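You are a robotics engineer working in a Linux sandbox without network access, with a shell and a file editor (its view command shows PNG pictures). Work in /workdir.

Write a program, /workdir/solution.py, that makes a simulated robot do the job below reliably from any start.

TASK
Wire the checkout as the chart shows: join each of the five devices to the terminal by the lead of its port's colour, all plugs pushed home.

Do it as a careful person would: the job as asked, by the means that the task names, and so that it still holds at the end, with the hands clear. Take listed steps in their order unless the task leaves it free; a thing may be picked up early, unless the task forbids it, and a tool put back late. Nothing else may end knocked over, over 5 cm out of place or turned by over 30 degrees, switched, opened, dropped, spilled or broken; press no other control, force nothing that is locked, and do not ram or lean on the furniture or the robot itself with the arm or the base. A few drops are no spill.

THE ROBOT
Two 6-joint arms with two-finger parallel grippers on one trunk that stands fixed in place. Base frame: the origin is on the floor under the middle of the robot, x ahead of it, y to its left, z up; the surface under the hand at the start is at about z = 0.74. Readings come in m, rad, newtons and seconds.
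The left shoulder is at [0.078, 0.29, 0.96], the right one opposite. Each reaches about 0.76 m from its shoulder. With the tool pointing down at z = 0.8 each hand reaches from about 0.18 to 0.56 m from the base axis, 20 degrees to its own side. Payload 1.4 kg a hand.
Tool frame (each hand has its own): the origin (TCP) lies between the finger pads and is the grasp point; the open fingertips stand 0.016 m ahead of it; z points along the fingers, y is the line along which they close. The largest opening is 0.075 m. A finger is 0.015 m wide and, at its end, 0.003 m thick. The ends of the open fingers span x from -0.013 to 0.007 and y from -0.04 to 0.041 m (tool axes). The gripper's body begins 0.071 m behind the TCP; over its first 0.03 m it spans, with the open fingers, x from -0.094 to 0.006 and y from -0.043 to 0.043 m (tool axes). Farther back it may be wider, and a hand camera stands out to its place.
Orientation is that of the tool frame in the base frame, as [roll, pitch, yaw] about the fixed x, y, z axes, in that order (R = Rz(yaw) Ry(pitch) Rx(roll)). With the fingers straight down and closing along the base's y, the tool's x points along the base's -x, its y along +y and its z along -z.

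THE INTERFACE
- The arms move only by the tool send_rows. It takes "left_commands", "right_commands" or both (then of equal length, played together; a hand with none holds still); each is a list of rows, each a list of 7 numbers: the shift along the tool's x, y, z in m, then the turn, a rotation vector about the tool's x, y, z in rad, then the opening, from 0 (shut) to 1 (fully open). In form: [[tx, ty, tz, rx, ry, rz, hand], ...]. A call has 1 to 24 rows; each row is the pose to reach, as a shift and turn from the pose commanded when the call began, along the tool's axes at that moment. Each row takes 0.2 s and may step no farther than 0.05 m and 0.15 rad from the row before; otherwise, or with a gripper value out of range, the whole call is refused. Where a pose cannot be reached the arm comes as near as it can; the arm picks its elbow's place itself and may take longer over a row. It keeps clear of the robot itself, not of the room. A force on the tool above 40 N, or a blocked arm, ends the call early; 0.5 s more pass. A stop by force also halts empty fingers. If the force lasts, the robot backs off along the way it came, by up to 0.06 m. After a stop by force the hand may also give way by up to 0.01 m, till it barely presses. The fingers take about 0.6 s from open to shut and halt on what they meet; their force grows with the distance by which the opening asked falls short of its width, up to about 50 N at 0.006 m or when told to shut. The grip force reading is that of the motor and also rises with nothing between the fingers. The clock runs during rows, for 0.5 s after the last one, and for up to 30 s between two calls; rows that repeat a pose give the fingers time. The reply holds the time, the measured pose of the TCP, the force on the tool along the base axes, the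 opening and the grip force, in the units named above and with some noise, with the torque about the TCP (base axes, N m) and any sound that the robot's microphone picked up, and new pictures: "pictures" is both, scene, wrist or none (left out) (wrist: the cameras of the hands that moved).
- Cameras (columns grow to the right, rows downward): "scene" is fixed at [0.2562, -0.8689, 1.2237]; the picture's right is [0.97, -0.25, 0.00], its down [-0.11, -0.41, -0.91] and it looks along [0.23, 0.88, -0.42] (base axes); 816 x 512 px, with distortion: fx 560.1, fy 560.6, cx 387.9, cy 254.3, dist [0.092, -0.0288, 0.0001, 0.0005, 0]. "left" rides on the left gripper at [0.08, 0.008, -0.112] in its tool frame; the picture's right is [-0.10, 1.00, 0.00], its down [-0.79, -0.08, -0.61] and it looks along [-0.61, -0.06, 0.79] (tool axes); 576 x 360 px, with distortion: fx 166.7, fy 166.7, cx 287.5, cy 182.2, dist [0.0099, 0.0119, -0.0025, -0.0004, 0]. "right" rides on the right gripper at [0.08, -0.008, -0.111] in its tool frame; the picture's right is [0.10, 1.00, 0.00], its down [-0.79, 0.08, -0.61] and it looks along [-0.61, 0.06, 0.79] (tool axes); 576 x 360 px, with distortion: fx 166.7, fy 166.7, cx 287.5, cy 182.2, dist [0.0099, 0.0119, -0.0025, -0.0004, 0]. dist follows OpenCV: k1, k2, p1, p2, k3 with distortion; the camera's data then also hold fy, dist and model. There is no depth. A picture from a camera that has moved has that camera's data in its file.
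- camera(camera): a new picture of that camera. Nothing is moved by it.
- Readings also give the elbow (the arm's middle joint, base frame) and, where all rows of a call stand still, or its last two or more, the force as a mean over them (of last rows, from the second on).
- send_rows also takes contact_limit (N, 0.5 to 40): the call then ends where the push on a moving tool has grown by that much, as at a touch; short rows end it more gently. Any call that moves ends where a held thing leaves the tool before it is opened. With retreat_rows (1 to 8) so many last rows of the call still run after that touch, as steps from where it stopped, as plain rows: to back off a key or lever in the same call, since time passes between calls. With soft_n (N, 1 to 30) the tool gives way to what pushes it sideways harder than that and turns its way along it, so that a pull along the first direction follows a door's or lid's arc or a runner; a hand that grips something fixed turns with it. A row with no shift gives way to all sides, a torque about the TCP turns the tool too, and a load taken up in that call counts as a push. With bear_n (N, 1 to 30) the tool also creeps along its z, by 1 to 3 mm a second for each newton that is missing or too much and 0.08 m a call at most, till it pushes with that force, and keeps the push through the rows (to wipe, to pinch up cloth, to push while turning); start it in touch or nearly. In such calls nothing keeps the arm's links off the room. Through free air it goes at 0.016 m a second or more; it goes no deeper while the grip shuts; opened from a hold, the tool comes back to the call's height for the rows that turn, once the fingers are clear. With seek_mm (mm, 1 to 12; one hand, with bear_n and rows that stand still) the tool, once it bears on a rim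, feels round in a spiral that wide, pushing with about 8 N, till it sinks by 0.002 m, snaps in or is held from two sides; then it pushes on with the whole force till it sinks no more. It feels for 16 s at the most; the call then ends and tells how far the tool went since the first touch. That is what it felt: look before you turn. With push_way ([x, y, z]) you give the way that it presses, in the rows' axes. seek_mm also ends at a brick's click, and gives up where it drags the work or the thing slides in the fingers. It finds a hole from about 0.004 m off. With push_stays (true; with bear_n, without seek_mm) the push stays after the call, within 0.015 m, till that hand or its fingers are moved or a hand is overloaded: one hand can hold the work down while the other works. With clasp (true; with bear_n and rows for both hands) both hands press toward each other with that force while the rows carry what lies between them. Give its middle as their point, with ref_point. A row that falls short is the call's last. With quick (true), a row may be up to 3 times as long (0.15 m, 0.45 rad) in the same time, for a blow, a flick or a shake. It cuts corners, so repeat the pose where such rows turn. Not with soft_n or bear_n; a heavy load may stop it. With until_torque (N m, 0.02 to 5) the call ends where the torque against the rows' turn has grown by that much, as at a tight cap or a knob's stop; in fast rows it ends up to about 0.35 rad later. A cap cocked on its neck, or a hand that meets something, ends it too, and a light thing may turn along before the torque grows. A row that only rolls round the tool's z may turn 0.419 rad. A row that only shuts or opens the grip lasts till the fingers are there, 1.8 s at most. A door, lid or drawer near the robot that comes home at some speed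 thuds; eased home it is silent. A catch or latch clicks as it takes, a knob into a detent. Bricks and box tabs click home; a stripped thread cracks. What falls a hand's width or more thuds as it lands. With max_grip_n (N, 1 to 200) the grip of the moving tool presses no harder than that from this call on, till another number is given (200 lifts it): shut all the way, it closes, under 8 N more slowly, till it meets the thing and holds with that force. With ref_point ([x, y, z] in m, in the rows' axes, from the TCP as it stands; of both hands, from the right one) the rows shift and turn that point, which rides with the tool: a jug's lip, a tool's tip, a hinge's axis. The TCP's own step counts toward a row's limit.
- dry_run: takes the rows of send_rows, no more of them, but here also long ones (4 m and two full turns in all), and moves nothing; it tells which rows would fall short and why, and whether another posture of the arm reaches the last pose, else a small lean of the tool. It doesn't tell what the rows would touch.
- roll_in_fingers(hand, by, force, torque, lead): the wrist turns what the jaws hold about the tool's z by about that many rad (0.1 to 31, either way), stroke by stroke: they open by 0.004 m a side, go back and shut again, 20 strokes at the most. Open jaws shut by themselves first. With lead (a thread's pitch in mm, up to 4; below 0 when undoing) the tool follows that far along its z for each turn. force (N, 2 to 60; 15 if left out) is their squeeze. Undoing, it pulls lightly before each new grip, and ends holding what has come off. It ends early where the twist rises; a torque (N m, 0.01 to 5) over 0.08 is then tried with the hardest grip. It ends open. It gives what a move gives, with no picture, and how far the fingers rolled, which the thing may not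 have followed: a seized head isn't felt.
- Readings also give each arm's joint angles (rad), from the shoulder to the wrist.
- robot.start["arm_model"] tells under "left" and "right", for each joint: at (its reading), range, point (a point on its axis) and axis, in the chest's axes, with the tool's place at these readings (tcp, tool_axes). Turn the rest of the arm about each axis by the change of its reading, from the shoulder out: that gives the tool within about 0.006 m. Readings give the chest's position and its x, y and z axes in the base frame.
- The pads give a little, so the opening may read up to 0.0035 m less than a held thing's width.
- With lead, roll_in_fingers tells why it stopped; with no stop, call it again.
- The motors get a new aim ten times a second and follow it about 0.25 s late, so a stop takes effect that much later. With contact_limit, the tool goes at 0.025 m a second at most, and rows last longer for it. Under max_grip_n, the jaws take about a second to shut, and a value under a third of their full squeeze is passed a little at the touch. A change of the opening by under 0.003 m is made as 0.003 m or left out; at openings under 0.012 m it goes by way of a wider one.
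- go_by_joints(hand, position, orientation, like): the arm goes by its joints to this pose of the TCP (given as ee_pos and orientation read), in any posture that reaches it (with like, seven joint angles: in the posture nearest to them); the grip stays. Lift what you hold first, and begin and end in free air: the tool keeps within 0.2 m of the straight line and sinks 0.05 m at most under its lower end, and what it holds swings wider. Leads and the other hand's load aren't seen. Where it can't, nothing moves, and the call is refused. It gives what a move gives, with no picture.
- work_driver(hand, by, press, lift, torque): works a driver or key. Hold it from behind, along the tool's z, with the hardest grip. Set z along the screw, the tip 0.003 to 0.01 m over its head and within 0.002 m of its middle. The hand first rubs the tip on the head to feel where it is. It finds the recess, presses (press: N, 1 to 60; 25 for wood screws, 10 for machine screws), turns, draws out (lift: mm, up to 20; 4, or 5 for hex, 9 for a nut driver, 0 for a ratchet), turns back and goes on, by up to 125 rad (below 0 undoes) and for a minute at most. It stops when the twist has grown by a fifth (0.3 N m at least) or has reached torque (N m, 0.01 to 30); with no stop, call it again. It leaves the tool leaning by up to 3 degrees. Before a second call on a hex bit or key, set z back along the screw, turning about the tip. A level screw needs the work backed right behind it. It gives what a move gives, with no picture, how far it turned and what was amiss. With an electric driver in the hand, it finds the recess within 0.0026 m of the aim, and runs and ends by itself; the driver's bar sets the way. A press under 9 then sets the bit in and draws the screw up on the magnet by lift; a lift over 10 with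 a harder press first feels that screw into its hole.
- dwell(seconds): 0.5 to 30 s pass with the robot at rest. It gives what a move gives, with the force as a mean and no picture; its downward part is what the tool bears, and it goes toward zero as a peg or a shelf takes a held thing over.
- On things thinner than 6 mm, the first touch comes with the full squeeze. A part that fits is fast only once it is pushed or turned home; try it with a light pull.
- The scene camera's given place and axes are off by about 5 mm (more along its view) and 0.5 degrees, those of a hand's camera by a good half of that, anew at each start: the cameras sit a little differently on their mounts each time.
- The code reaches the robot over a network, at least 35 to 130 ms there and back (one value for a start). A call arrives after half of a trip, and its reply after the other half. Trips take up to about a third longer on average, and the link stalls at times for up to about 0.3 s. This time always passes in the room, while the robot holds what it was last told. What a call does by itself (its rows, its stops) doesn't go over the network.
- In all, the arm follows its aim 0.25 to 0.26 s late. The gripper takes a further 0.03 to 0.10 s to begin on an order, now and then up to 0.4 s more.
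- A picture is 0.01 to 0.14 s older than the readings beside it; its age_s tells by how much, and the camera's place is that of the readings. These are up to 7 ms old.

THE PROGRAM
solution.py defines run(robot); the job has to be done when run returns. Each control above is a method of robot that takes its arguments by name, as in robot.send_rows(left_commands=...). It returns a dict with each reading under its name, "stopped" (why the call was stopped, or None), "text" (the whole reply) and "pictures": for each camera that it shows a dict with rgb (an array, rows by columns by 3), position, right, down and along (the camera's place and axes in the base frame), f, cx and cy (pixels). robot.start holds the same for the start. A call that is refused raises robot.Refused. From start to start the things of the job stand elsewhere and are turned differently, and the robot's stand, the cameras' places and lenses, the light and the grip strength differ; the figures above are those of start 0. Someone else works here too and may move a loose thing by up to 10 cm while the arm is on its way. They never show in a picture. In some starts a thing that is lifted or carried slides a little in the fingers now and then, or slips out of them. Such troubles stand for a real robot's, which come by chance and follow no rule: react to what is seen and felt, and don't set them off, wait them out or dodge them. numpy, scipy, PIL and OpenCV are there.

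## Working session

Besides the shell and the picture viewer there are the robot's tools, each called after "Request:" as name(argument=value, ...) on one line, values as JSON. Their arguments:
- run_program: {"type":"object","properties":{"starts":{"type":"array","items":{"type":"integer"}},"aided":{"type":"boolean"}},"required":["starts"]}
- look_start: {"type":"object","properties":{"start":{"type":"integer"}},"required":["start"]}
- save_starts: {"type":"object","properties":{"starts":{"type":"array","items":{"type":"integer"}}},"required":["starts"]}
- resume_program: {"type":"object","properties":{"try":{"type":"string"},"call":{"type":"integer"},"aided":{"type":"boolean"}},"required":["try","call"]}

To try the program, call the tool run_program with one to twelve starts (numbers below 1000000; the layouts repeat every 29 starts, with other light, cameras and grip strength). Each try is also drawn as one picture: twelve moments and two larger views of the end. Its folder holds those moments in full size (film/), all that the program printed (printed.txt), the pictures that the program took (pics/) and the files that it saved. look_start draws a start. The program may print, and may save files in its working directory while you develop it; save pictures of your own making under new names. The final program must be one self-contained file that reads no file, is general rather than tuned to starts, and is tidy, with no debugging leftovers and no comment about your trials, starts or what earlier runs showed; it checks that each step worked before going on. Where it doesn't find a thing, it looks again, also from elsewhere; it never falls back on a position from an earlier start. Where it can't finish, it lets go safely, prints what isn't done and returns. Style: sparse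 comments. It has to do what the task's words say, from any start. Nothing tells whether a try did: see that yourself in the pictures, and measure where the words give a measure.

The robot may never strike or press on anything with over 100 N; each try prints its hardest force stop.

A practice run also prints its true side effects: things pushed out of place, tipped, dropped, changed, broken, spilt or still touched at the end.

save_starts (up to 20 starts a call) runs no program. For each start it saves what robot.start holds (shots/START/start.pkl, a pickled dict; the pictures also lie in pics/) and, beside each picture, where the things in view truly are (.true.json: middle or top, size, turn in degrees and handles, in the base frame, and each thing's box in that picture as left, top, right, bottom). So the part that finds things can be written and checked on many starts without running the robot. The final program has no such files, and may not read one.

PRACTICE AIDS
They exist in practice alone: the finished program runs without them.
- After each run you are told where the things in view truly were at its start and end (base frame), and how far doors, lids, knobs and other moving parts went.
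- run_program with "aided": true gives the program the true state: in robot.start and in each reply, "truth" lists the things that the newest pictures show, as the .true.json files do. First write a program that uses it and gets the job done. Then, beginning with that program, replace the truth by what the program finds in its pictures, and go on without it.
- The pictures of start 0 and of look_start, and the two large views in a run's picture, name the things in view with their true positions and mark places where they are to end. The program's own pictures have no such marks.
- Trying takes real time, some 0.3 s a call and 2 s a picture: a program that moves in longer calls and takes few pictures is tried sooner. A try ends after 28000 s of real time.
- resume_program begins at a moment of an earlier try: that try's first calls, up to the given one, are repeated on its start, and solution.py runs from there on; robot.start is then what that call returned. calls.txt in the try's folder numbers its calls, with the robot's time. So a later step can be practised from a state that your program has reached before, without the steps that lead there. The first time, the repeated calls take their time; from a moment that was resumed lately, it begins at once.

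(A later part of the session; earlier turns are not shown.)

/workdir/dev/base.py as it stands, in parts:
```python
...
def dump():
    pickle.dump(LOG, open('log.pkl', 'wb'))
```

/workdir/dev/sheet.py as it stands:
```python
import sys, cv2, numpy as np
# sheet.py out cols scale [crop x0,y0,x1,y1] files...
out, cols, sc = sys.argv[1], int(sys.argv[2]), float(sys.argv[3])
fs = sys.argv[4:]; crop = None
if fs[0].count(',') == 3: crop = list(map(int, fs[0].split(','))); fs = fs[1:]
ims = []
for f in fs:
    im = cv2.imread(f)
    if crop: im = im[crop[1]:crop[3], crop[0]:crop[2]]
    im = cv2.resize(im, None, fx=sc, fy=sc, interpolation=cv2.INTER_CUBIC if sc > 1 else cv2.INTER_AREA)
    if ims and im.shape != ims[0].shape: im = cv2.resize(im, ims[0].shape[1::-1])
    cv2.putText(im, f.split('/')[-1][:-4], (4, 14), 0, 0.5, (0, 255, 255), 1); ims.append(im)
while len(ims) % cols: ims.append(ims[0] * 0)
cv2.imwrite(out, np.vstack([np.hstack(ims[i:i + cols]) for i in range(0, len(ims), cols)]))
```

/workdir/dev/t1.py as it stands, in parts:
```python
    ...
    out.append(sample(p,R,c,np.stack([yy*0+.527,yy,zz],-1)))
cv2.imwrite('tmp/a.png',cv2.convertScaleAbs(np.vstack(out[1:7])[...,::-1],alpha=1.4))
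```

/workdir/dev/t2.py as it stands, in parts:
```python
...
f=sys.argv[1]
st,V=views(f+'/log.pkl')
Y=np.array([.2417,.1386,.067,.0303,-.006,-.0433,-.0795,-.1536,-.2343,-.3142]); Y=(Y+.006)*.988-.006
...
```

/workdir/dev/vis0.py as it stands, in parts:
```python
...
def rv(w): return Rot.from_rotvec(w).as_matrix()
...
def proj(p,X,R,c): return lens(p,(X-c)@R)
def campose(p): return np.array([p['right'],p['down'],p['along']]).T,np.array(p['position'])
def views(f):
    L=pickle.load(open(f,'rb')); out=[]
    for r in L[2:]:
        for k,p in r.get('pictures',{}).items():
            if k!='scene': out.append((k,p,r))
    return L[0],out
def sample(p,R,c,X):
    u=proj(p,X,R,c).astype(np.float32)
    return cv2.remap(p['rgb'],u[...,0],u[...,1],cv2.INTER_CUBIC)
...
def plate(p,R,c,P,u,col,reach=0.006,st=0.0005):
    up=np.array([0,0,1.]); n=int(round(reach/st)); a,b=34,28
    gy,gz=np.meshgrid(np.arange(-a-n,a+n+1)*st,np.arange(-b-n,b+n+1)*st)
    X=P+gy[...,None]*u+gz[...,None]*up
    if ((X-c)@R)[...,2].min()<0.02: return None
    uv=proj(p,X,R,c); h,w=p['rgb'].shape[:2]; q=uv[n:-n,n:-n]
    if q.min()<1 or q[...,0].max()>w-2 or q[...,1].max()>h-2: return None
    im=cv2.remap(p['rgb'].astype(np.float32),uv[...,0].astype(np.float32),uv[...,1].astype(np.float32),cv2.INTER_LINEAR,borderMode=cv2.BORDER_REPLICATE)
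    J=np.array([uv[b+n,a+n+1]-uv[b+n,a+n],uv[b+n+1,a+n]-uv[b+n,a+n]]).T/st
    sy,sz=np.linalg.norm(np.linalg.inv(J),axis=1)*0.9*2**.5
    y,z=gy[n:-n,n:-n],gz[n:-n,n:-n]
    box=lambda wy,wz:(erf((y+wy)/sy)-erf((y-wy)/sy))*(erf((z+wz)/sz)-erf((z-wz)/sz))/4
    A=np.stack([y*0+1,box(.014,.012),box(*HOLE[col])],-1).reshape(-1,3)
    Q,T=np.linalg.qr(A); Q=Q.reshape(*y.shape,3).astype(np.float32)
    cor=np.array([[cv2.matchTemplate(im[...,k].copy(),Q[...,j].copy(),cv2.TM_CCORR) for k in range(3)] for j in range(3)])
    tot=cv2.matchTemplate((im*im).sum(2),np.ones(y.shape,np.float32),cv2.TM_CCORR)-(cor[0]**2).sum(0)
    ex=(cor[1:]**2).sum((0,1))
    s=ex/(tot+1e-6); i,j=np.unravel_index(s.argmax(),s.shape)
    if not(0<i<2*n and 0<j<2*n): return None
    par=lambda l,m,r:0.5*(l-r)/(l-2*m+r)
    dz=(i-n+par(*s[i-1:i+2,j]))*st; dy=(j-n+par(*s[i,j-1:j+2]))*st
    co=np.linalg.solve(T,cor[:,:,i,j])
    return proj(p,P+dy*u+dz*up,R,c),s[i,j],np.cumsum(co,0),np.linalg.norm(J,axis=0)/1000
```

```bash
cd /workdir; python3 - <<'EOF'
s=open('dev/vis0.py').read()
s=s.replace("    J=np.array([uv[b+n","    if col!='w': im=im-0.8*im.mean(2,keepdims=True)\n    J=np.array([uv[b+n")
open('dev/vis0.py','w').write(s)
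EOF
python3 dev/t2.py runs/005_start0 | sed -n '1,5p;30,34p'; python3 dev/t2.py runs/005_start4 | tail -3
cat > dev/t3.py <<'EOF'
from vis0 import *
import sys
am,M=pickle.load(open(sys.argv[1]+'/meas.pkl','rb'))
JI=[0,1,3,4,5,6]
def chain(m,q):
    R=np.eye(3); t=np.zeros(3); ax=[]; pt=[]
    for j in JI:
        a=np.array(m['axis'][j]); a/=np.linalg.norm(a); p=np.array(m['point'][j])
        ax.append(R@a); pt.append(R@p+t)
        Rj=rv(a*(q[j]-m['at'][j])); t=t+R@(p-Rj@p); R=R@Rj
    return np.array(ax),np.array(pt)+[0,0,.96],R@np.array(m['tcp'])+t+[0,0,.96],R@np.array(m['tool_axes']).T
D=[]
for k,p,r,ms,e in M:
    ax,pt,tcp,Rt=chain(am[k],r[k+'_joint angles'])
    ms={i:m for i,m in ms.items() if m[1]>(0.85 if i!=6 else 0.75) and m[3].min()>0.4}
    # gravity torque with rough masses
    com=[(pt[1]+pt[2])/2,(pt[2]+pt[3])/2,pt[4],tcp-Rt[:,2]*0.11]; mass=[1.4,1.0,0.8,0.9]; link=[1,2,3,5]
    tau=np.array([sum(np.cross(c-pt[j],[0,0,-9.81*w])@ax[j] for c,w,l in zip(com,mass,link) if l>=j) for j in range(6)])
    F=np.array(r[k+'_force']); T=np.array(r[k+'_wrist_torque'])
    fr=np.array([(np.cross(tcp-pt[j],F)+T)@ax[j] for j in range(6)])
    D.append(dict(k=k,p=p,r=r,ms=ms,ax=ax,pt=pt,tau=tau,fr=fr,q=np.array(r[k+'_joint angles'])[JI],err=tcp-r[k+'_ee_pos']))
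print('fk err',np.abs([d['err'] for d in D]).max(0)); print('tau',np.mean([d['tau'] for d in D],0),np.std([d['tau'] for d in D],0)); print('fr',np.std([d['fr'] for d in D],0))
def fit(feats,name):
    nf=len(feats); na=6+6*nf
    def cam(d,x):
        a=x[14:][(d['k']=='left')*na:][:na]
        dq=sum(a[6+6*i:12+6*i]*f(d) for i,(f,sg) in enumerate(feats))
        R,c=campose(d['p']); c=c+R@a[3:6]; R=R@rv(a[:3])
        for j in range(5,-1,-1):
            Q=rv(d['ax'][j]*dq[j]); R=Q@R; c=Q@(c-d['pt'][j])+d['pt'][j]
        return R,c
    def ports(x): return np.c_[x[10]+x[11]*x[:10],x[:10],np.full(10,.77)]
    sig=np.r_[[.005]*3,[.003]*3,np.concatenate([np.ones(6)*sg for f,sg in feats])]
    def res(x,raw=False):
        P=ports(x); o=[]
        for d in D:
            if d['ms']: o.append((proj(d['p'],P[list(d['ms'])],*cam(d,x))-np.array([m[0] for m in d['ms'].values()])).ravel())
        if raw: return o
        return np.r_[np.concatenate(o)/0.3,x[14:]/np.r_[sig,sig],x[12:14]]
    x=np.zeros(14+2*na); x[:10]=[.239,.137,.066,.03,-.006,-.042,-.078,-.152,-.232,-.31]; x[10]=.527
    s=least_squares(res,x,x_scale=0.01,loss='soft_l1',f_scale=2); x=s.x
    o=np.concatenate(res(x,True))
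    print(name,'cost',s.cost,'rms px',o.std(),'mad',np.median(abs(o))*1.48); print(x[:12],np.diff(x[:10])); print(x[14:].reshape(-1,6))
    return x,cam,res
one=(lambda d:np.ones(6),0.05)
fit([one],'offsets')
fit([one,(lambda d:d['tau'],0.01)],'offsets+flex')
fit([one,(lambda d:d['tau'],0.01),(lambda d:np.tanh(d['fr']/[.5,.5,.5,.05,.05,.05]),0.01)],'offsets+flex+play')
fit([one,(lambda d:d['tau'],0.01),(lambda d:np.tanh(d['tau']/.05)*[0,0,0,0,1,1],0.01),(lambda d:d['q']-[.4,.5,1.8,.3,1.7,.3],0.02)],'offsets+flex+gravplay+gain')
EOF
python3 dev/t3.py runs/005_start0;python3 dev/t3.py runs/005_start4
```

```text
right [-0.095  0.017  0.037  0.007 -0.014 -0.003] 2:0.93 3:0.93 4:0.93 5:0.90 6:0.33 8:0.92 9:0.95
right [-0.091 -0.005  0.022  0.006 -0.005 -0.002] 0:0.61 1:0.90 2:0.93 3:0.92 4:0.91 5:0.91 7:0.86 8:0.93 9:0.93
right [-0.089  0.023  0.019  0.001 -0.008 -0.002] 1:0.93 2:0.93 3:0.94 4:0.95 5:0.93 6:0.77 7:0.90 8:0.73 9:0.95
right [-0.103  0.009  0.045  0.007 -0.013 -0.003] 1:0.92 2:0.85 3:0.86 4:0.83 5:0.31 6:0.67 8:0.93 9:0.94
right [-0.09  -0.008  0.031  0.007 -0.007 -0.003] 0:0.76 1:0.90 2:0.93 3:0.92 4:0.92 5:0.44 7:0.85 8:0.93 9:0.93
left [ 0.007  0.015 -0.11   0.006  0.006 -0.005] 0:0.07 1:0.95 2:0.95 3:0.94 4:0.91 5:0.89 6:0.83
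left [ 0.04   0.03  -0.076 -0.003  0.003 -0.002] 0:0.85 1:0.96 2:0.94 3:0.94
left [ 0.036  0.005 -0.099  0.011  0.002 -0.003] 0:0.50 1:0.94 2:0.96 3:0.95 4:0.95 5:0.88 6:0.79 7:0.90 8:0.91
left [ 0.034  0.008 -0.083  0.002  0.004 -0.003] 0:0.92 1:0.96 2:0.70 3:0.94 4:0.94 5:0.91 6:0.82 7:0.91 8:0.90 9:0.92
left [ 0.028  0.011 -0.081  0.001  0.002 -0.002] 0:0.93 2:0.82 5:0.89 6:0.81 7:0.90 8:0.90 9:0.94
left [ 0.019  0.021  0.002  0.003 -0.009 -0.004] 0:0.88 1:0.94 2:0.93 3:0.94 4:0.94 5:0.87 6:0.76 7:0.72 8:0.84
left [ 0.029  0.01   0.004  0.003 -0.009 -0.005] 0:0.92 1:0.94 2:0.93 3:0.94 4:0.90 5:0.89 6:0.70 7:0.79 8:0.85 9:0.92
left [ 0.028  0.019  0.003  0.005 -0.006 -0.004] 0:0.94 1:0.68 2:0.93 3:0.94 4:0.93 5:0.91 6:0.76 7:0.77
fk err [0.0007 0.0007 0.0006]
tau [ 0.      8.9583  5.3437  0.7181  0.0351 -0.005 ] [0.     2.0838 0.379  0.1636 0.0497 0.0272]
fr [0.5182 0.6031 1.6625 1.1512 0.1733 0.1756]
offsets cost 1098.7549172164413 rms px 0.7853669837588685 mad 0.5667613281797236
[ 0.2413  0.1392  0.0676  0.0312 -0.0052 -0.0415 -0.078  -0.1516 -0.2325 -0.3138  0.5171  0.003 ] [-0.1021 -0.0716 -0.0364 -0.0364 -0.0363 -0.0365 -0.0735 -0.0809 -0.0812]
[[ 0.0028  0.004   0.0025  0.0009  0.0027 -0.0009]
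 [ 0.0133  0.0123 -0.0019  0.0387  0.066  -0.0493]
 [-0.002   0.0022  0.0042 -0.0018  0.0045 -0.0059]
 [ 0.0058  0.0115  0.0141 -0.0044 -0.0217 -0.0869]]
offsets+flex cost 1046.2728226036324 rms px 0.7590885229530491 mad 0.5222740562504095
[ 0.2411  0.1389  0.0674  0.0311 -0.0051 -0.0414 -0.0778 -0.1513 -0.232  -0.313   0.5156  0.0015] [-0.1022 -0.0715 -0.0363 -0.0362 -0.0362 -0.0364 -0.0735 -0.0807 -0.081 ]
[[ 0.0032  0.0034  0.002   0.0009  0.0005  0.0003]
 [ 0.0152 -0.0021  0.0029  0.039   0.0649 -0.0493]
 [ 0.      0.0007 -0.0007  0.0077  0.0067  0.0041]
 [ 0.0007  0.0032  0.0069 -0.003   0.0013 -0.0046]
 [ 0.0059 -0.0113  0.0297 -0.0049 -0.0228 -0.0845]
 [-0.      0.001  -0.0018  0.0048  0.0235  0.0047]]
offsets+flex+play cost 547.7437922866698 rms px 0.5463014640168692 mad 0.2952202146822117
[ 0.2413  0.1393  0.0679  0.0318 -0.0044 -0.0405 -0.0768 -0.1503 -0.2306 -0.3113  0.5165  0.0041] [-0.102  -0.0713 -0.0361 -0.0362 -0.0361 -0.0362 -0.0735 -0.0803 -0.0807]
[[ 0.0032  0.0036  0.0005  0.0015  0.0014 -0.0003]
 [ 0.0166  0.0048 -0.0036  0.0351  0.0683 -0.0455]
 [ 0.      0.0006  0.0003  0.0044 -0.0017 -0.0005]
 [ 0.0015 -0.0002 -0.0015  0.0015  0.0022 -0.0021]
 [ 0.0011  0.0011  0.0063 -0.0023  0.0033 -0.0051]
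 [ 0.0058  0.0039  0.0148 -0.0013 -0.02   -0.0842]
 [ 0.      0.0006 -0.0005 -0.0006 -0.0104  0.0067]
 [ 0.0015 -0.0002 -0.002   0.0029  0.0015 -0.0014]]
offsets+flex+gravplay+gain cost 894.2374562011078 rms px 0.682511739412404 mad 0.4779840092773611
[ 0.2416  0.1376  0.0652  0.0284 -0.0083 -0.0449 -0.0817 -0.156  -0.2378 -0.3198  0.5187  0.0057] [-0.104  -0.0723 -0.0368 -0.0367 -0.0366 -0.0368 -0.0743 -0.0818 -0.082 ]
[[-0.011   0.0055  0.0044  0.0002 -0.0038  0.0017]
 [ 0.0067 -0.0183 -0.0441  0.0853  0.0658 -0.0494]
 [ 0.      0.0019  0.0048 -0.0076  0.0385 -0.002 ]
 [-0.      0.     -0.      0.     -0.0045  0.0012]
 [ 0.012   0.0204  0.0245 -0.0004 -0.0165  0.0129]
 [-0.0053  0.0019  0.0051 -0.0027 -0.0004 -0.0055]
 [ 0.0078 -0.0583 -0.0169  0.0261 -0.0183 -0.0842]
 [-0.      0.0069  0.0015 -0.0058 -0.0056 -0.0008]
 [ 0.      0.      0.      0.     -0.0001  0.0026]
 [ 0.0078 -0.0042  0.0423  0.0172 -0.0031  0.0114]]
fk err [0.0008 0.0008 0.0006]
tau [ 0.      8.9767  5.3448  0.7164  0.0342 -0.0048] [0.     2.079  0.3839 0.1622 0.0498 0.0273]
fr [0.4946 0.6825 1.731  1.2052 0.1571 0.1637]
offsets cost 892.5738765789952 rms px 0.686786459617353 mad 0.5126068036356429
[ 0.2456  0.144   0.0726  0.0364  0.0001 -0.036  -0.073  -0.1459 -0.2268 -0.3078  0.5163 -0.0047] [-0.1016 -0.0714 -0.0362 -0.0363 -0.0362 -0.037  -0.0729 -0.0808 -0.081 ]
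[[-0.0005  0.0011  0.0016 -0.0005  0.0022 -0.0061]
 [ 0.0059  0.0113  0.0085  0.0194  0.0173 -0.0362]
 [-0.0034  0.0014  0.0006 -0.0012  0.0016 -0.0014]
 [ 0.0086  0.0119  0.0104  0.0114  0.0187  0.004 ]]
offsets+flex cost 830.5372536304394 rms px 0.6574033358314746 mad 0.4607303756940854
[ 0.2443  0.1429  0.0718  0.0358 -0.0004 -0.0365 -0.0732 -0.1461 -0.2266 -0.3073  0.5143 -0.006 ] [-0.1014 -0.0711 -0.036  -0.0362 -0.0361 -0.0367 -0.0729 -0.0804 -0.0807]
[[ 0.0005  0.0003  0.0009 -0.0004 -0.0014 -0.0043]
 [ 0.0077 -0.0119  0.0162  0.0208  0.0165 -0.0364]
 [ 0.      0.0011 -0.0008  0.0085  0.0178 -0.0008]
 [-0.0005  0.0049  0.0032 -0.0026 -0.0022  0.0005]
 [ 0.0103 -0.0135  0.0236  0.0086  0.0152  0.0052]
 [-0.      0.001  -0.0011  0.0076  0.0371  0.0003]]
offsets+flex+play cost 412.0461193676197 rms px 0.4496386544879479 mad 0.28801386035276666
[ 0.2432  0.1416  0.0706  0.0348 -0.0014 -0.0373 -0.0737 -0.1467 -0.2269 -0.3075  0.5147 -0.0024] [-0.1017 -0.071  -0.0358 -0.0361 -0.036  -0.0364 -0.073  -0.0802 -0.0806]
[[-0.0007 -0.001  -0.0014 -0.0001 -0.0027 -0.0047]
 [ 0.0077 -0.0122  0.0116  0.0205  0.0181 -0.0324]
 [ 0.      0.0011 -0.0001  0.0065  0.0249 -0.0019]
 [ 0.002   0.0005 -0.0013  0.0006  0.0016 -0.0005]
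 [-0.0009  0.0018  0.002  -0.0027 -0.0008 -0.0006]
 [ 0.0112  0.0005  0.007   0.0143  0.018   0.0048]
 [-0.      0.0006  0.0002  0.003   0.0222  0.0028]
 [ 0.0039  0.0007 -0.0025  0.0027 -0.0021  0.0004]]
offsets+flex+gravplay+gain cost 752.237839690428 rms px 0.6288780330713691 mad 0.46963056183828483
[ 0.2506  0.1481  0.0763  0.04    0.0034 -0.033  -0.0701 -0.1438 -0.2252 -0.3067  0.5157 -0.0127] [-0.1025 -0.0718 -0.0364 -0.0366 -0.0364 -0.0371 -0.0738 -0.0813 -0.0816]
[[ 0.0021  0.002   0.0022 -0.0009 -0.0026 -0.0062]
 [ 0.0108 -0.006  -0.0334  0.0442  0.0169 -0.038 ]
 [-0.      0.0012  0.0043 -0.0036  0.0368 -0.0032]
 [-0.      0.      0.      0.     -0.     -0.0002]
 [ 0.0057  0.0218  0.0231  0.004   0.0103  0.0034]
 [-0.0103  0.003   0.0017 -0.0021 -0.0029 -0.0005]
 [ 0.0011 -0.04    0.0223  0.0272  0.0164  0.005 ]
 [-0.      0.0035 -0.0009 -0.0012 -0.0048 -0.0034]
 [ 0.      0.      0.     -0.      0.0009  0.0028]
 [ 0.0134 -0.0028  0.0138  0.0038 -0.0077  0.0139]]
```

```bash
cd /workdir; cat > dev/t4.py <<'EOF'
import sys
src=open('dev/t3.py').read().split("one=(lambda")[0]; exec(src)
one=(lambda d:np.ones(6),0.05)
x,cam,res=fit([one,(lambda d:d['tau'],0.002),(lambda d:np.tanh(d['fr']/[.5,.5,.5,.05,.05,.05]),0.01)],'m')
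st,V=views(sys.argv[1]+'/log.pkl')
rgb={r['t']:p['rgb'] for k,p,r in V}
CV=[]
for d in D:
    d['p']['rgb']=rgb[d['r']['t']]; CV.append((d['k'],d['p'],*cam(d,x),d['r']))
pickle.dump((st['truth'],CV),open(sys.argv[1]+'/cams.pkl','wb'))
rows=[]
for t in st['truth']:
    if 'plug' not in t['name']: continue
    C=np.array(t['centre']); a=np.radians(t['yaw']+90); e1=np.array([np.cos(a),np.sin(a),0]); e2=np.array([-np.sin(a),np.cos(a),0])
    sc=[]
    for k,p,R,c,r in CV:
        u=proj(p,C,R,c); v=(C-c)/np.linalg.norm(C-c)
        sc.append(-v[2]/np.linalg.norm(C-c) if 20<u[0]<556 and 20<u[1]<170 and (v@R)[2]>0.2 else 0)
    row=[]
    for i in np.argsort(sc)[::-1][:3]:
        k,p,R,c,r=CV[i]
        s,w=np.meshgrid(np.arange(-.05,.05,.0002),np.arange(.015,-.015,-.0002))
        im=cv2.convertScaleAbs(sample(p,R,c,C+s[...,None]*e1+w[...,None]*e2)[...,::-1],alpha=1.4)
        for m in range(0,500,50): cv2.line(im,(m,0),(m,8+8*(m==250)),(0,255,255))
        cv2.putText(im,str(np.round([(c-C)@e1,(c-C)@e2,(c-C)[2]],3)),(2,145),0,0.4,(255,255,255))
        cv2.circle(im,(250,75),2,(255,0,255),-1)
        row.append(im)
    rows.append(np.hstack(row))
cv2.imwrite('tmp/a.png',np.vstack(rows))
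EOF
python3 dev/t4.py runs/005_start4 | tail -9;python3 dev/t4.py runs/005_start0 | tail -9
```

```text
[ 0.2433  0.1415  0.0704  0.0346 -0.0016 -0.0376 -0.0741 -0.1471 -0.2276 -0.3085  0.5154 -0.0019] [-0.1017 -0.0711 -0.0359 -0.0362 -0.036  -0.0365 -0.0731 -0.0805 -0.0809]
[[-0.0004 -0.0004 -0.0007 -0.0001 -0.0004 -0.0057]
 [ 0.0062 -0.0027  0.0108  0.0195  0.0192 -0.0325]
 [ 0.      0.0008 -0.      0.0026  0.0043 -0.    ]
 [ 0.0019  0.0006 -0.0015  0.0009  0.0017 -0.0006]
 [-0.0019  0.0005  0.0012 -0.0023  0.0006 -0.0012]
 [ 0.0113  0.0095  0.0043  0.0151  0.0197  0.005 ]
 [-0.      0.0003  0.0001  0.0011  0.0037  0.0004]
 [ 0.0039  0.0005 -0.0026  0.003  -0.0019  0.0003]]
[ 0.2413  0.1393  0.068   0.0319 -0.0043 -0.0404 -0.0766 -0.1502 -0.2304 -0.3111  0.5163  0.0037] [-0.102  -0.0713 -0.0361 -0.0362 -0.0361 -0.0362 -0.0735 -0.0803 -0.0807]
[[ 0.0032  0.0037  0.0006  0.0015  0.0015 -0.0003]
 [ 0.0169  0.0052 -0.0039  0.0358  0.0684 -0.0455]
 [-0.      0.0006  0.0004  0.0031 -0.0004  0.    ]
 [ 0.0015 -0.0001 -0.0016  0.0016  0.0022 -0.0022]
 [ 0.0016  0.0016  0.0068 -0.0024  0.0026 -0.0048]
 [ 0.0058 -0.      0.0164 -0.002  -0.0206 -0.084 ]
 [-0.      0.0007 -0.0005  0.0003 -0.0016  0.0003]
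 [ 0.0016 -0.0002 -0.0019  0.0026  0.0013 -0.0013]]
```

View /workdir/tmp/a.png

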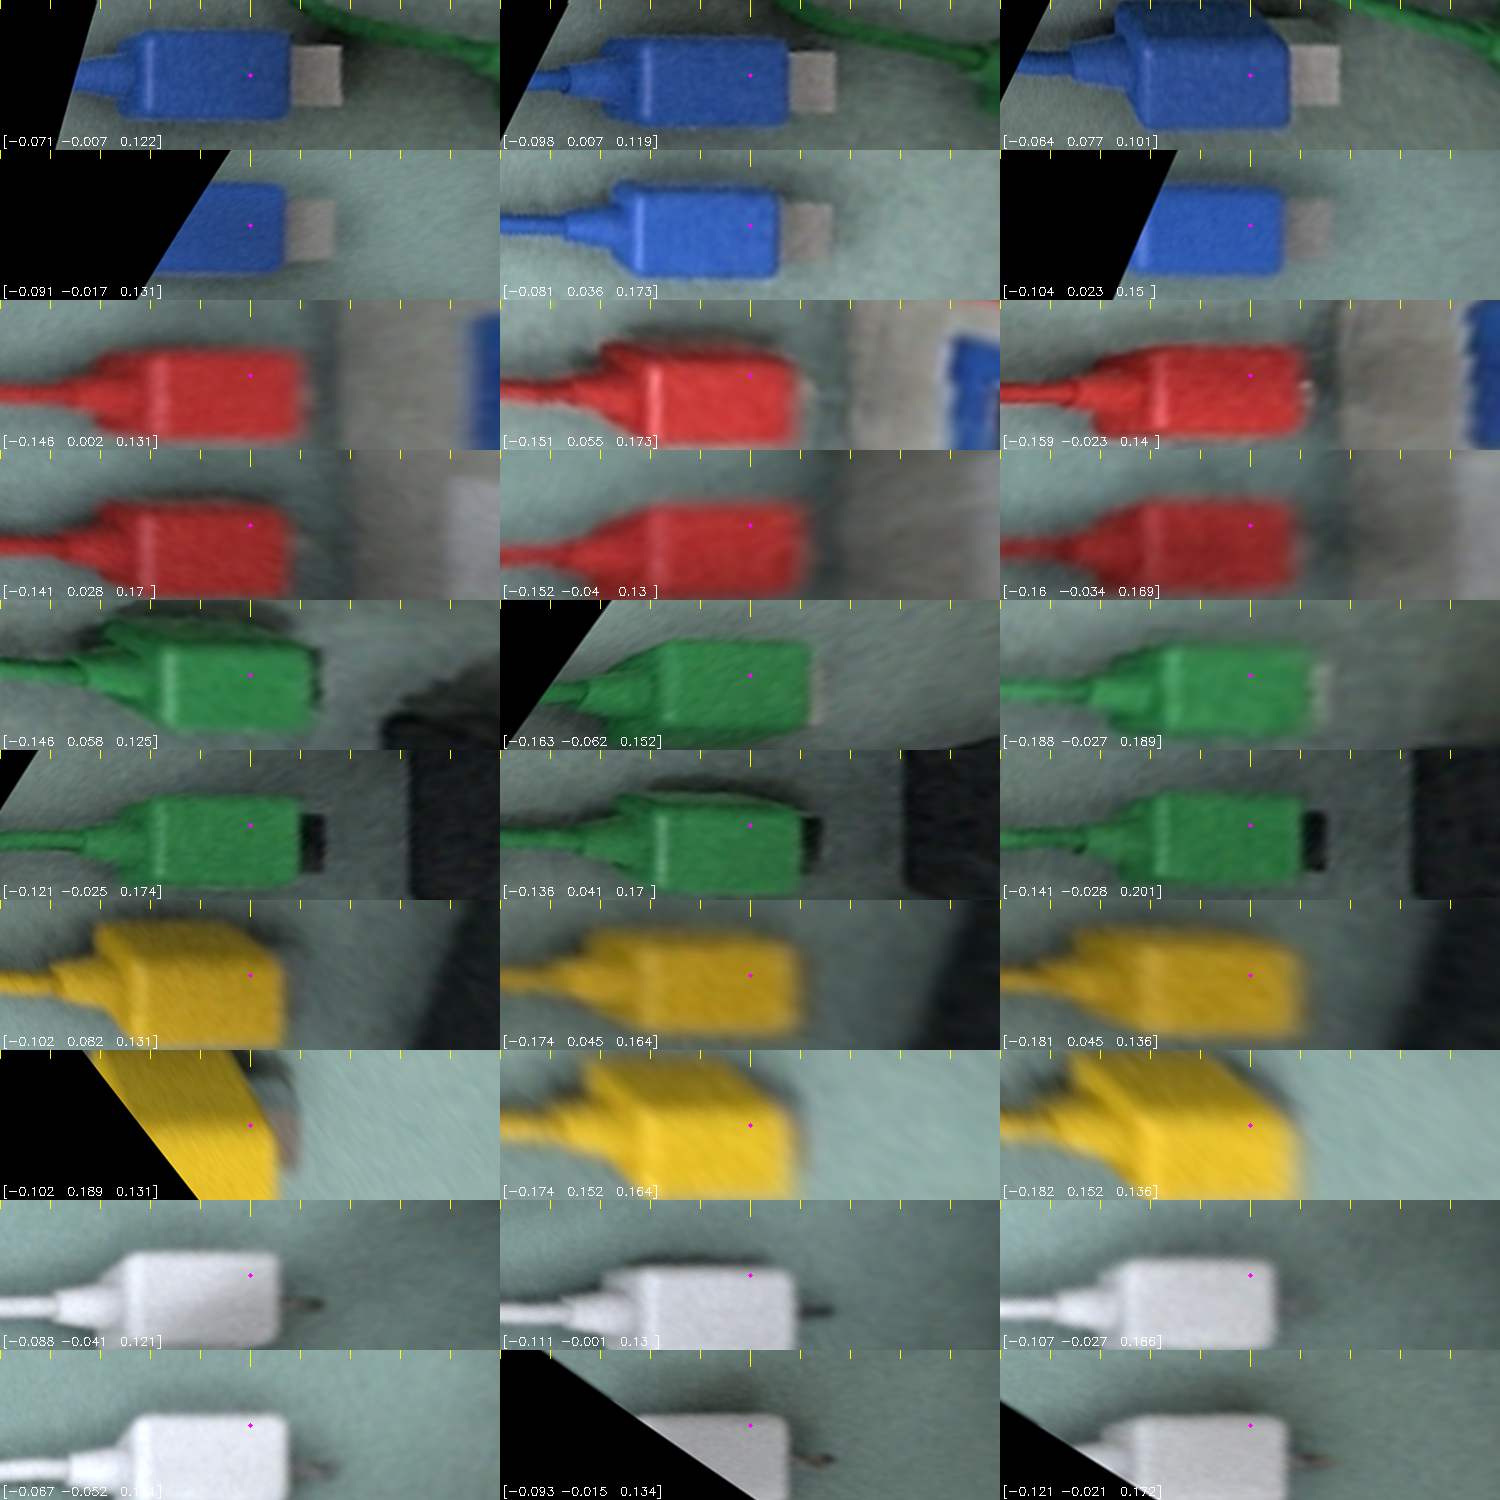

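```bash
cd /workdir; cat > dev/base.py <<'EOF'
import numpy as np, cv2, pickle, time
from scipy.spatial.transform import Rotation as Rot
np.set_printoptions(precision=4,suppress=True,linewidth=170)
def rv(w): return Rot.from_rotvec(w).as_matrix()
def rotm(rpy): return Rot.from_euler('xyz', rpy).as_matrix()
def toolR(yaw, tilt):
    return rv([0,0,yaw]) @ rv([0,-tilt,0]) @ np.diag([-1., 1., -1.])
def logm(R): return Rot.from_matrix(R).as_rotvec()
LOG = []
JI=[0,1,3,4,5,6]
class Arm:
    def __init__(s, robot, name, off=np.zeros(6)):
        s.robot, s.name = robot, name; s.m=robot.start['arm_model'][name]; s.off=np.array(off)
        s.take(robot.start); s.grip = s.r[name+'_opening']/.075
        s.grip=min(s.grip,1)
    def fk(s,q):
        m=s.m; R=np.eye(3); t=np.array([0,0,.96]); ax=[]; pt=[]
        for i,j in enumerate(JI):
            a=np.array(m['axis'][j]); a/=np.linalg.norm(a); p=np.array(m['point'][j])
            ax.append(R@a); pt.append(R@p+t)
            Rj=rv(a*(q[i]-m['at'][j])); t=t+R@(p-Rj@p); R=R@Rj
        tcp=R@np.array(m['tcp'])+t; ax=np.array(ax)
        return tcp,R@Rot.from_matrix(np.array(m['tool_axes']).T).as_matrix(),np.vstack([np.cross(ax,tcp-np.array(pt)).T,ax.T])
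    def ik(s,p,R,q):
        q=q.copy()
        for i in range(30):
            a,B,J=s.fk(q); e=np.r_[p-a,logm(R@B.T)]
            d=np.linalg.solve(J.T@J+1e-5*np.eye(6),J.T@e); q+=d/max(1,abs(d).max()/.3)
            if abs(e).max()<1e-6: break
        return q
    def take(s, r):
        s.r = r
        s.pr = np.array(r[s.name + '_ee_pos']); s.Rr = rotm(r[s.name + '_orientation'])
        s.q=s.ik(s.pr,s.Rr,np.array(r[s.name+'_joint angles'])[JI])
        s.p,s.R,_=s.fk(s.q+s.off)
        LOG.append(r)
    def send(s, rows, **k):
        r = s.robot.send_rows(**{s.name + '_commands': [list(map(float, x)) for x in rows]}, **k)
        s.take(r)
        if r['stopped']: print('stopped', r['stopped'])
        return r
    def move(s, p, R, grip=None, step=0.04, hold=1, **k):
        if grip is not None: s.grip = grip
        p,R,_=s.fk(s.ik(np.array(p),R,s.q+s.off)-s.off)
        d = s.Rr.T @ (p - s.pr); w = logm(s.Rr.T @ R)
        n = int(max(1, np.ceil(np.linalg.norm(d) / step), np.ceil(np.linalg.norm(w) / 0.13)))
        rows = [[*(d * i / n), *(w * i / n), s.grip] for i in range(1, n + 1)]
        rows += [rows[-1]] * hold
        return s.send(rows, **k)
    def settle(s,p,R,n=6,tol=0.001,**k):
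        for i in range(n):
            s.move(p,R,**k)
            e=s.p-p; print('  err',e*1000,np.degrees(logm(s.R@R.T)))
            if np.linalg.norm(e)<tol: break
    def shot(s,which='both'): return s.send([[0]*6+[s.grip]],pictures=which)
    def show(s, tag=''):
        print(tag, s.name, s.p, Rot.from_matrix(s.R).as_euler('xyz'), s.r[s.name + '_force'], s.r[s.name + '_opening'], s.r[s.name+'_gripper_force'])
        for t in s.r.get('truth',[]):
            if 'plug' in t['name'] and np.linalg.norm(t['centre']-s.p)<0.04: print('     ',t)
def dump():
    pickle.dump(LOG, open('log.pkl', 'wb'))
OFF0={'right':[0.0169,0.0106,-0.0018,0.038,0.0684,-0.0455],'left':[0.0058,0.0063,0.0137,-0.002,-0.0206,-0.084]}
EOF
cat dev/base.py > solution.py; cat >> solution.py <<'EOF'
def run(robot):
    L, R = Arm(robot, 'left',OFF0['left']), Arm(robot, 'right',OFF0['right'])
    tilt=0.6
    yaw=np.radians(20); e=np.array([np.cos(yaw),np.sin(yaw),0])
    c=np.array([0.469,-0.317,0.748])+[-0.009,-0.004,0]+e*0.001
    g=c+[0,0,0.008]-e*0.008
    R.move(g+[-0.02,0,0.06],toolR(yaw,tilt),grip=0.55)
    R.settle(g+[0,0,0.03],toolR(yaw,tilt),n=3)
    R.shot(); R.show('above')
    R.settle(g+[0,0,0.005],toolR(yaw,tilt),n=3)
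    R.shot(); R.show('at+5')
    r=R.move(g+[0,0,-0.02],toolR(yaw,tilt),contact_limit=3,step=0.003,pictures='both'); print(r['text'])
    R.show('touch')
    dump()
EOF
```

```text
(no output)
```

Request:
run_program(starts=[0], aided=true)

```text
start 0: the program ran to its end; ended at 11 s after 10 calls; force stops 0; side effects: none; picture: runs/006_start0/film.png
truly, at the start (base frame, m): blue lead middle [0.376, 0.122, 0.743]; blue plug middle [0.398, 0.183, 0.748], turned -76.0 degrees; blue plug middle [0.425, 0.079, 0.748], turned -75.0 degrees; red lead middle [0.451, -0.019, 0.743]; red plug middle [0.487, 0.035, 0.748], turned -91.0 degrees; red plug middle [0.486, -0.073, 0.748], turned -91.0 degrees; green lead middle [0.443, 0.257, 0.743]; green plug middle [0.478, 0.31, 0.748], turned -90.0 degrees; green plug middle [0.477, 0.202, 0.748], turned -90.0 degrees; yellow lead middle [0.455, -0.379, 0.743]; yellow plug middle [0.469, -0.317, 0.748], turned -70.0 degrees; yellow plug middle [0.506, -0.418, 0.748], turned -70.0 degrees; white lead middle [0.396, -0.177, 0.743]; white plug middle [0.443, -0.132, 0.748], turned -102.0 degrees; white plug middle [0.421, -0.238, 0.748], turned -102.0 degrees
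truly, at the end (base frame, m): blue lead middle [0.376, 0.122, 0.743]; blue plug middle [0.398, 0.183, 0.748], turned -76.0 degrees; blue plug middle [0.425, 0.079, 0.748], turned -75.0 degrees; red lead middle [0.451, -0.019, 0.743]; red plug middle [0.487, 0.035, 0.748], turned -91.0 degrees; red plug middle [0.486, -0.073, 0.748], turned -91.0 degrees; green lead middle [0.443, 0.257, 0.743]; green plug middle [0.478, 0.31, 0.748], turned -90.0 degrees; green plug middle [0.477, 0.202, 0.748], turned -90.0 degrees; yellow lead middle [0.455, -0.379, 0.743]; yellow plug middle [0.469, -0.317, 0.748], turned -70.0 degrees; yellow plug middle [0.506, -0.418, 0.748], turned -70.0 degrees; white lead middle [0.396, -0.177, 0.743]; white plug middle [0.443, -0.132, 0.748], turned -102.0 degrees; white plug middle [0.421, -0.238, 0.748], turned -102.0 degrees; orange t-shirt middle [0.461, -0.558, 0.766], its own corners (two of the hem, then the upper outer ends) [[0.468, -0.54, 0.741], [0.41, -0.574, 0.741], [0.374, -0.596, 0.745], [0.534, -0.492, 0.741]], the middle of its top edge [0.346, -0.558, 0.741], 24% lying open
  err [-8.5243  0.7331 -7.1162] [0.08   1.2203 0.1594]
  err [ 3.9265 -1.1815  1.0875] [-0.08   -0.398   0.0072]
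  err [ 3.9395 -0.0978  0.8759] [ 0.0061 -0.3736  0.131 ]
above right [ 0.4573 -0.3235  0.7869] [-3.139   0.6062 -2.7888] [0.3, 0.2, 0.6] 0.041 0.1
  err [ 1.9586 -0.2944  5.0341] [ 0.0292 -0.6116 -0.0236]
  err [-1.6788  0.456  -0.6504] [ 0.1454  0.204  -0.0279]
  err [-1.8969  0.3566 -1.0341] [ 0.154   0.3267 -0.0498]
at+5 right [ 0.4515 -0.323   0.76  ] [ 3.1362  0.5956 -2.7964] [-0.9, -0.3, 1.7] 0.041 0.1
      {'name': 'yellow plug', 'centre': [0.469, -0.317, 0.748], 'size': [0.018, 0.016, 0.05], 'yaw': -70.0, 'tilt': 90, 'foot_top_z': [0.74, 0.756]}
stopped stopped in row 2 (right hand): the force on the tool changed by as much as was asked; the commanded pose now lies on the row's line, as far along as the tool got
t: 10.6
left_ee_pos: [0.3009, 0.1442, 0.9968]
left_orientation: [-3.133, 0.002, 3.138]
left_force: [0.1, -0.9, -0.2]
left_wrist_torque: [-0.01, -0.01, 0.0]
left_opening: 0.0751
left_gripper_force: 0.1
left_joint angles: [0.497, 0.197, 0.0, 1.541, 1.396, 1.564, 0.494]
left_elbow: [0.1232, 0.2661, 1.2191]
right_ee_pos: [0.4581, -0.3174, 0.7648]
right_orientation: [3.058, 0.651, -2.859]
right_force: [1.0, -0.6, 0.1]
right_wrist_torque: [0.04, 0.03, 0.0]
right_opening: 0.041
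right_gripper_force: 0.0
right_joint angles: [-0.143, 0.525, 0.0, 2.22, -0.182, 1.239, -0.354]
right_elbow: [0.2111, -0.3222, 1.188]
right joints allow a turn about the tool's z of: [2.443, -1.745]
chest position: [0.0001, 0.0, 0.96]
chest axes: [[1.0, 0.0, 0.0], [0.0, 1.0, 0.0], [0.0, 0.0, 1.0]]
stopped in row 2 (right hand): the force on the tool changed by as much as was asked; the commanded pose now lies on the row's line, as far along as the tool got
touch right [ 0.449  -0.3226  0.7559] [ 3.1299  0.5858 -2.7993] [1.0, -0.6, 0.1] 0.041 0.0
      {'name': 'yellow plug', 'centre': [0.469, -0.317, 0.748], 'size': [0.018, 0.016, 0.05], 'yaw': -70.0, 'tilt': 90, 'foot_top_z': [0.74, 0.756]}
```

```bash
cd /workdir; P=runs/006_start0/pics; ls $P | tr '\n' ' '; python3 dev/sheet.py tmp/a1.png 3 3 190,70,390,230 $(ls $P/*right.png | tail -3); python3 dev/sheet.py tmp/a2.png 3 3 340,290,540,450 $(ls $P/*scene.png | tail -3); python3 -c "
import cv2,numpy as np
cv2.imwrite('tmp/a.png',np.vstack([cv2.imread('tmp/a1.png'),cv2.imread('tmp/a2.png')]))"
```

```text
000_left.json 000_left.png 000_right.json 000_right.png 000_scene.json 000_scene.png 006_right.json 006_right.png 006_scene.json 006_scene.png 010_right.json 010_right.png 010_scene.json 010_scene.png 011_right.json 011_right.png 011_scene.json 011_scene.png 
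```

View /workdir/tmp/a.png

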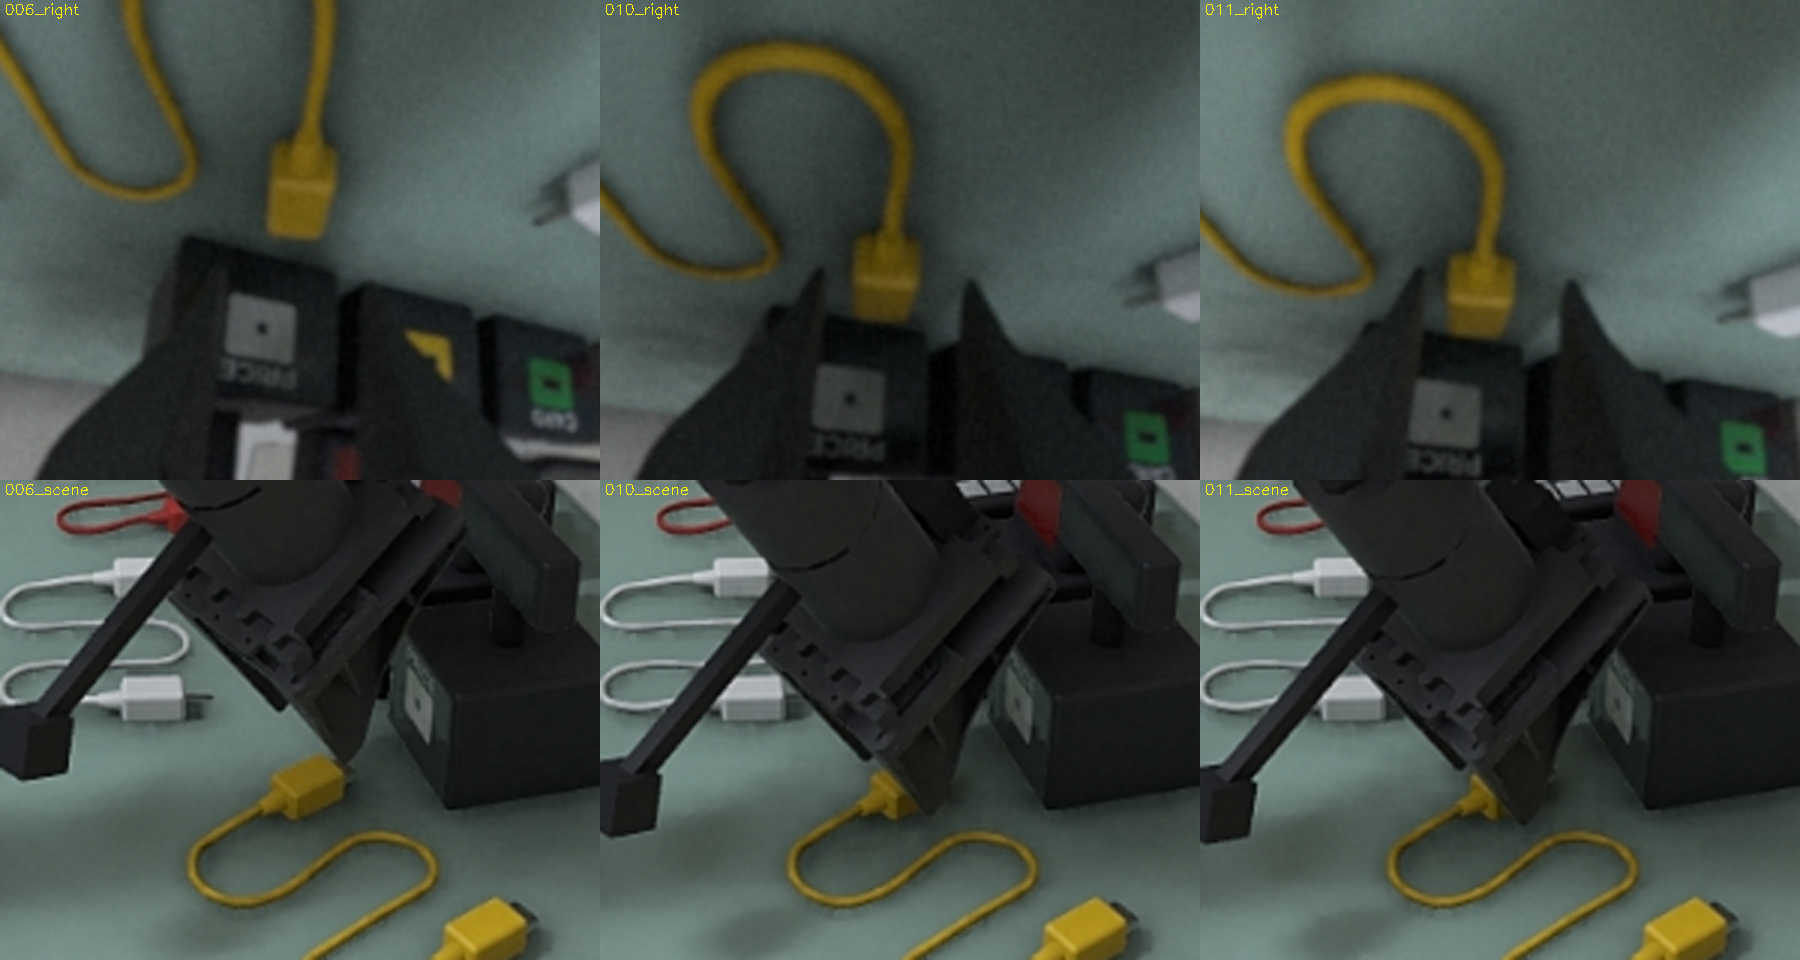

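```bash
cd /workdir; cat dev/base.py > solution.py; cat >> solution.py <<'EOF'
def run(robot):
    R = Arm(robot, 'right',OFF0['right'])
    tilt=0.6
    yaw=np.radians(20); e=np.array([np.cos(yaw),np.sin(yaw),0])
    c=np.array([0.469,-0.317,0.748])+[-0.009,-0.004,0]+e*0.001
    R.grip=0
    R.send([[0]*7]*3,pictures='both'); R.show('shut')
    tip=R.R.T@(c+e*0.024-R.p); tip[1]=0; print('tip',tip)
    Rrel=R.R.T@toolR(yaw,0); pitch=-Rot.from_matrix(R.R).as_euler('xyz')[1]; tilt=-pitch
    R.move(R.p+[-0.01,0,0.04],R.R,pictures='both'); R.show('lift')
    port=np.array([0.5155,-0.2304,0.770]); Rt=toolR(0,tilt)
    R.move(port-Rt@tip+[-0.03,0,0.01],Rt)
    R.settle(port-Rt@tip+[-0.015,0,0],Rt); R.shot(); R.show('pre')
    R.settle(port-Rt@tip+[-0.004,0,0],Rt); R.shot(); R.show('pre2')
    w=R.R.T@[1,0,0]
    r=R.send([[0]*7]*2,bear_n=15,seek_mm=5,push_way=list(w),pictures='both'); print(r['text']); R.show('seek'); print(R.p+R.R@tip-port)
    dump()
EOF
```

```text
(no output)
```

Request:
resume_program(try="runs/006_start0", call=10, aided=true)

```text
start 0: the program ran to its end; ended at 46 s after 16 calls; force stops 0; side effects: pos yellow lead a is still touched; picture: runs/007_start0/film.png
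truly, at the start (base frame, m): blue lead middle [0.376, 0.122, 0.743]; blue plug middle [0.398, 0.183, 0.748], turned -76.0 degrees; blue plug middle [0.425, 0.079, 0.748], turned -75.0 degrees; red lead middle [0.451, -0.019, 0.743]; red plug middle [0.487, 0.035, 0.748], turned -91.0 degrees; red plug middle [0.486, -0.073, 0.748], turned -91.0 degrees; green lead middle [0.443, 0.257, 0.743]; green plug middle [0.478, 0.31, 0.748], turned -90.0 degrees; green plug middle [0.477, 0.202, 0.748], turned -90.0 degrees; yellow lead middle [0.455, -0.379, 0.743]; yellow plug middle [0.469, -0.317, 0.748], turned -70.0 degrees; yellow plug middle [0.506, -0.418, 0.748], turned -70.0 degrees; white lead middle [0.396, -0.177, 0.743]; white plug middle [0.443, -0.132, 0.748], turned -102.0 degrees; white plug middle [0.421, -0.238, 0.748], turned -102.0 degrees
truly, at the end (base frame, m): blue lead middle [0.376, 0.122, 0.743]; blue plug middle [0.398, 0.183, 0.748], turned -76.0 degrees; blue plug middle [0.425, 0.079, 0.748], turned -75.0 degrees; red lead middle [0.451, -0.019, 0.743]; red plug middle [0.487, 0.035, 0.748], turned -91.0 degrees; red plug middle [0.486, -0.073, 0.748], turned -91.0 degrees; green lead middle [0.443, 0.257, 0.743]; green plug middle [0.478, 0.31, 0.748], turned -90.0 degrees; green plug middle [0.477, 0.202, 0.748], turned -90.0 degrees; yellow lead middle [0.447, -0.278, 0.751]; yellow plug middle [0.499, -0.221, 0.756], turned -89.0 degrees; yellow plug middle [0.46, -0.335, 0.748], turned -107.0 degrees; white lead middle [0.396, -0.177, 0.743]; white plug middle [0.443, -0.132, 0.748], turned -102.0 degrees; white plug middle [0.421, -0.238, 0.748], turned -102.0 degrees; wiring chart middle [0.8, -0.106, 0.873], turned -89.0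 degrees
 right [ 0.4417 -0.3227  0.796 ] [ 3.1329  0.5886 -2.7994] [3.9, 0.3, -2.1] 0.0173 49.7
      {'name': 'yellow plug', 'centre': [0.459, -0.312, 0.788], 'size': [0.018, 0.016, 0.05], 'yaw': -69.0, 'tilt': 90, 'foot_top_z': [0.779, 0.796]}
  err [-4.7292  1.0815 -2.144 ] [-0.1637  0.736   0.0263]
  err [1.2111 1.4164 0.4459] [ 0.1086 -0.1511 -0.2047]
  err [1.3096 1.032  0.5272] [ 0.16   -0.148  -0.1741]
  err [ 1.3852 -0.5444  0.6575] [-0.0189 -0.1149 -0.1282]
  err [ 1.3864 -0.4466  0.6583] [-0.0194 -0.1159 -0.1281]
  err [ 0.0765 -0.4789 -0.2026] [-0.0621 -0.0032 -0.1602]
pre right [ 0.4655 -0.231   0.7779] [-3.1403  0.5876  3.1395] [1.6, 0.5, 0.6] 0.0173 49.8
      {'name': 'yellow plug', 'centre': [0.483, -0.223, 0.771], 'size': [0.018, 0.016, 0.05], 'yaw': -89.0, 'tilt': 90, 'foot_top_z': [0.762, 0.779]}
  err [-3.5668  0.0662 -1.7114] [-0.0154 -0.109  -0.1286]
  err [ 1.1454 -1.2904  1.0674] [ 0.0384 -0.3553  0.1322]
  err [ 0.1114 -1.3193  0.0444] [-0.0342  0.0439  0.0657]
  err [ 0.217  -0.4425 -0.23  ] [-0.1324  0.0456  0.1183]
pre2 right [ 0.4767 -0.2307  0.7781] [-3.1388  0.5868 -3.138 ] [-5.1, -1.0, 0.4] 0.0173 50.0
      {'name': 'yellow plug', 'centre': [0.494, -0.223, 0.771], 'size': [0.018, 0.016, 0.05], 'yaw': -89.0, 'tilt': 90, 'foot_top_z': [0.763, 0.779]}
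t: 46.3
left_ee_pos: [0.301, 0.1443, 0.9968]
left_orientation: [-3.133, 0.002, 3.138]
left_force: [-0.6, 0.4, 0.4]
left_mean force: [0.04, 0.04, -0.01]
left_wrist_torque: [0.01, 0.01, 0.01]
left_opening: 0.0751
left_gripper_force: 0.1
left_joint angles: [0.497, 0.197, 0.0, 1.541, 1.396, 1.564, 0.494]
left_elbow: [0.1232, 0.2661, 1.2191]
right_ee_pos: [0.497, -0.2227, 0.7719]
right_orientation: [3.046, 0.342, 3.077]
right_force: [-11.4, 1.4, 5.9]
right_mean force: [-14.46, -0.15, 4.88]
right_wrist_torque: [-0.27, -0.64, -0.27]
right_opening: 0.0171
right_gripper_force: 49.7
right_joint angles: [0.147, 0.726, 0.0, 1.702, 0.361, 1.548, 0.199]
right_elbow: [0.253, -0.2721, 1.1581]
right joints allow a turn about the tool's z of: [1.92, -2.269]
the right tool went since the first touch: [0.0006, 0.0006, 0.0026]
chest position: [-0.0003, 0.0001, 0.96]
chest axes: [[1.0, 0.0, 0.0004], [0.0, 1.0, -0.0001], [-0.0004, 0.0001, 1.0]]
seek right [ 0.4872 -0.2302  0.766 ] [ 3.1377  0.3102 -3.139 ] [-11.4, 1.4, 5.9] 0.0171 49.7
      {'name': 'yellow plug', 'centre': [0.499, -0.221, 0.756], 'size': [0.018, 0.016, 0.05], 'yaw': -89.0, 'tilt': 74, 'foot_top_z': [0.742, 0.771]}
[ 0.0033  0.0003 -0.0215]
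```

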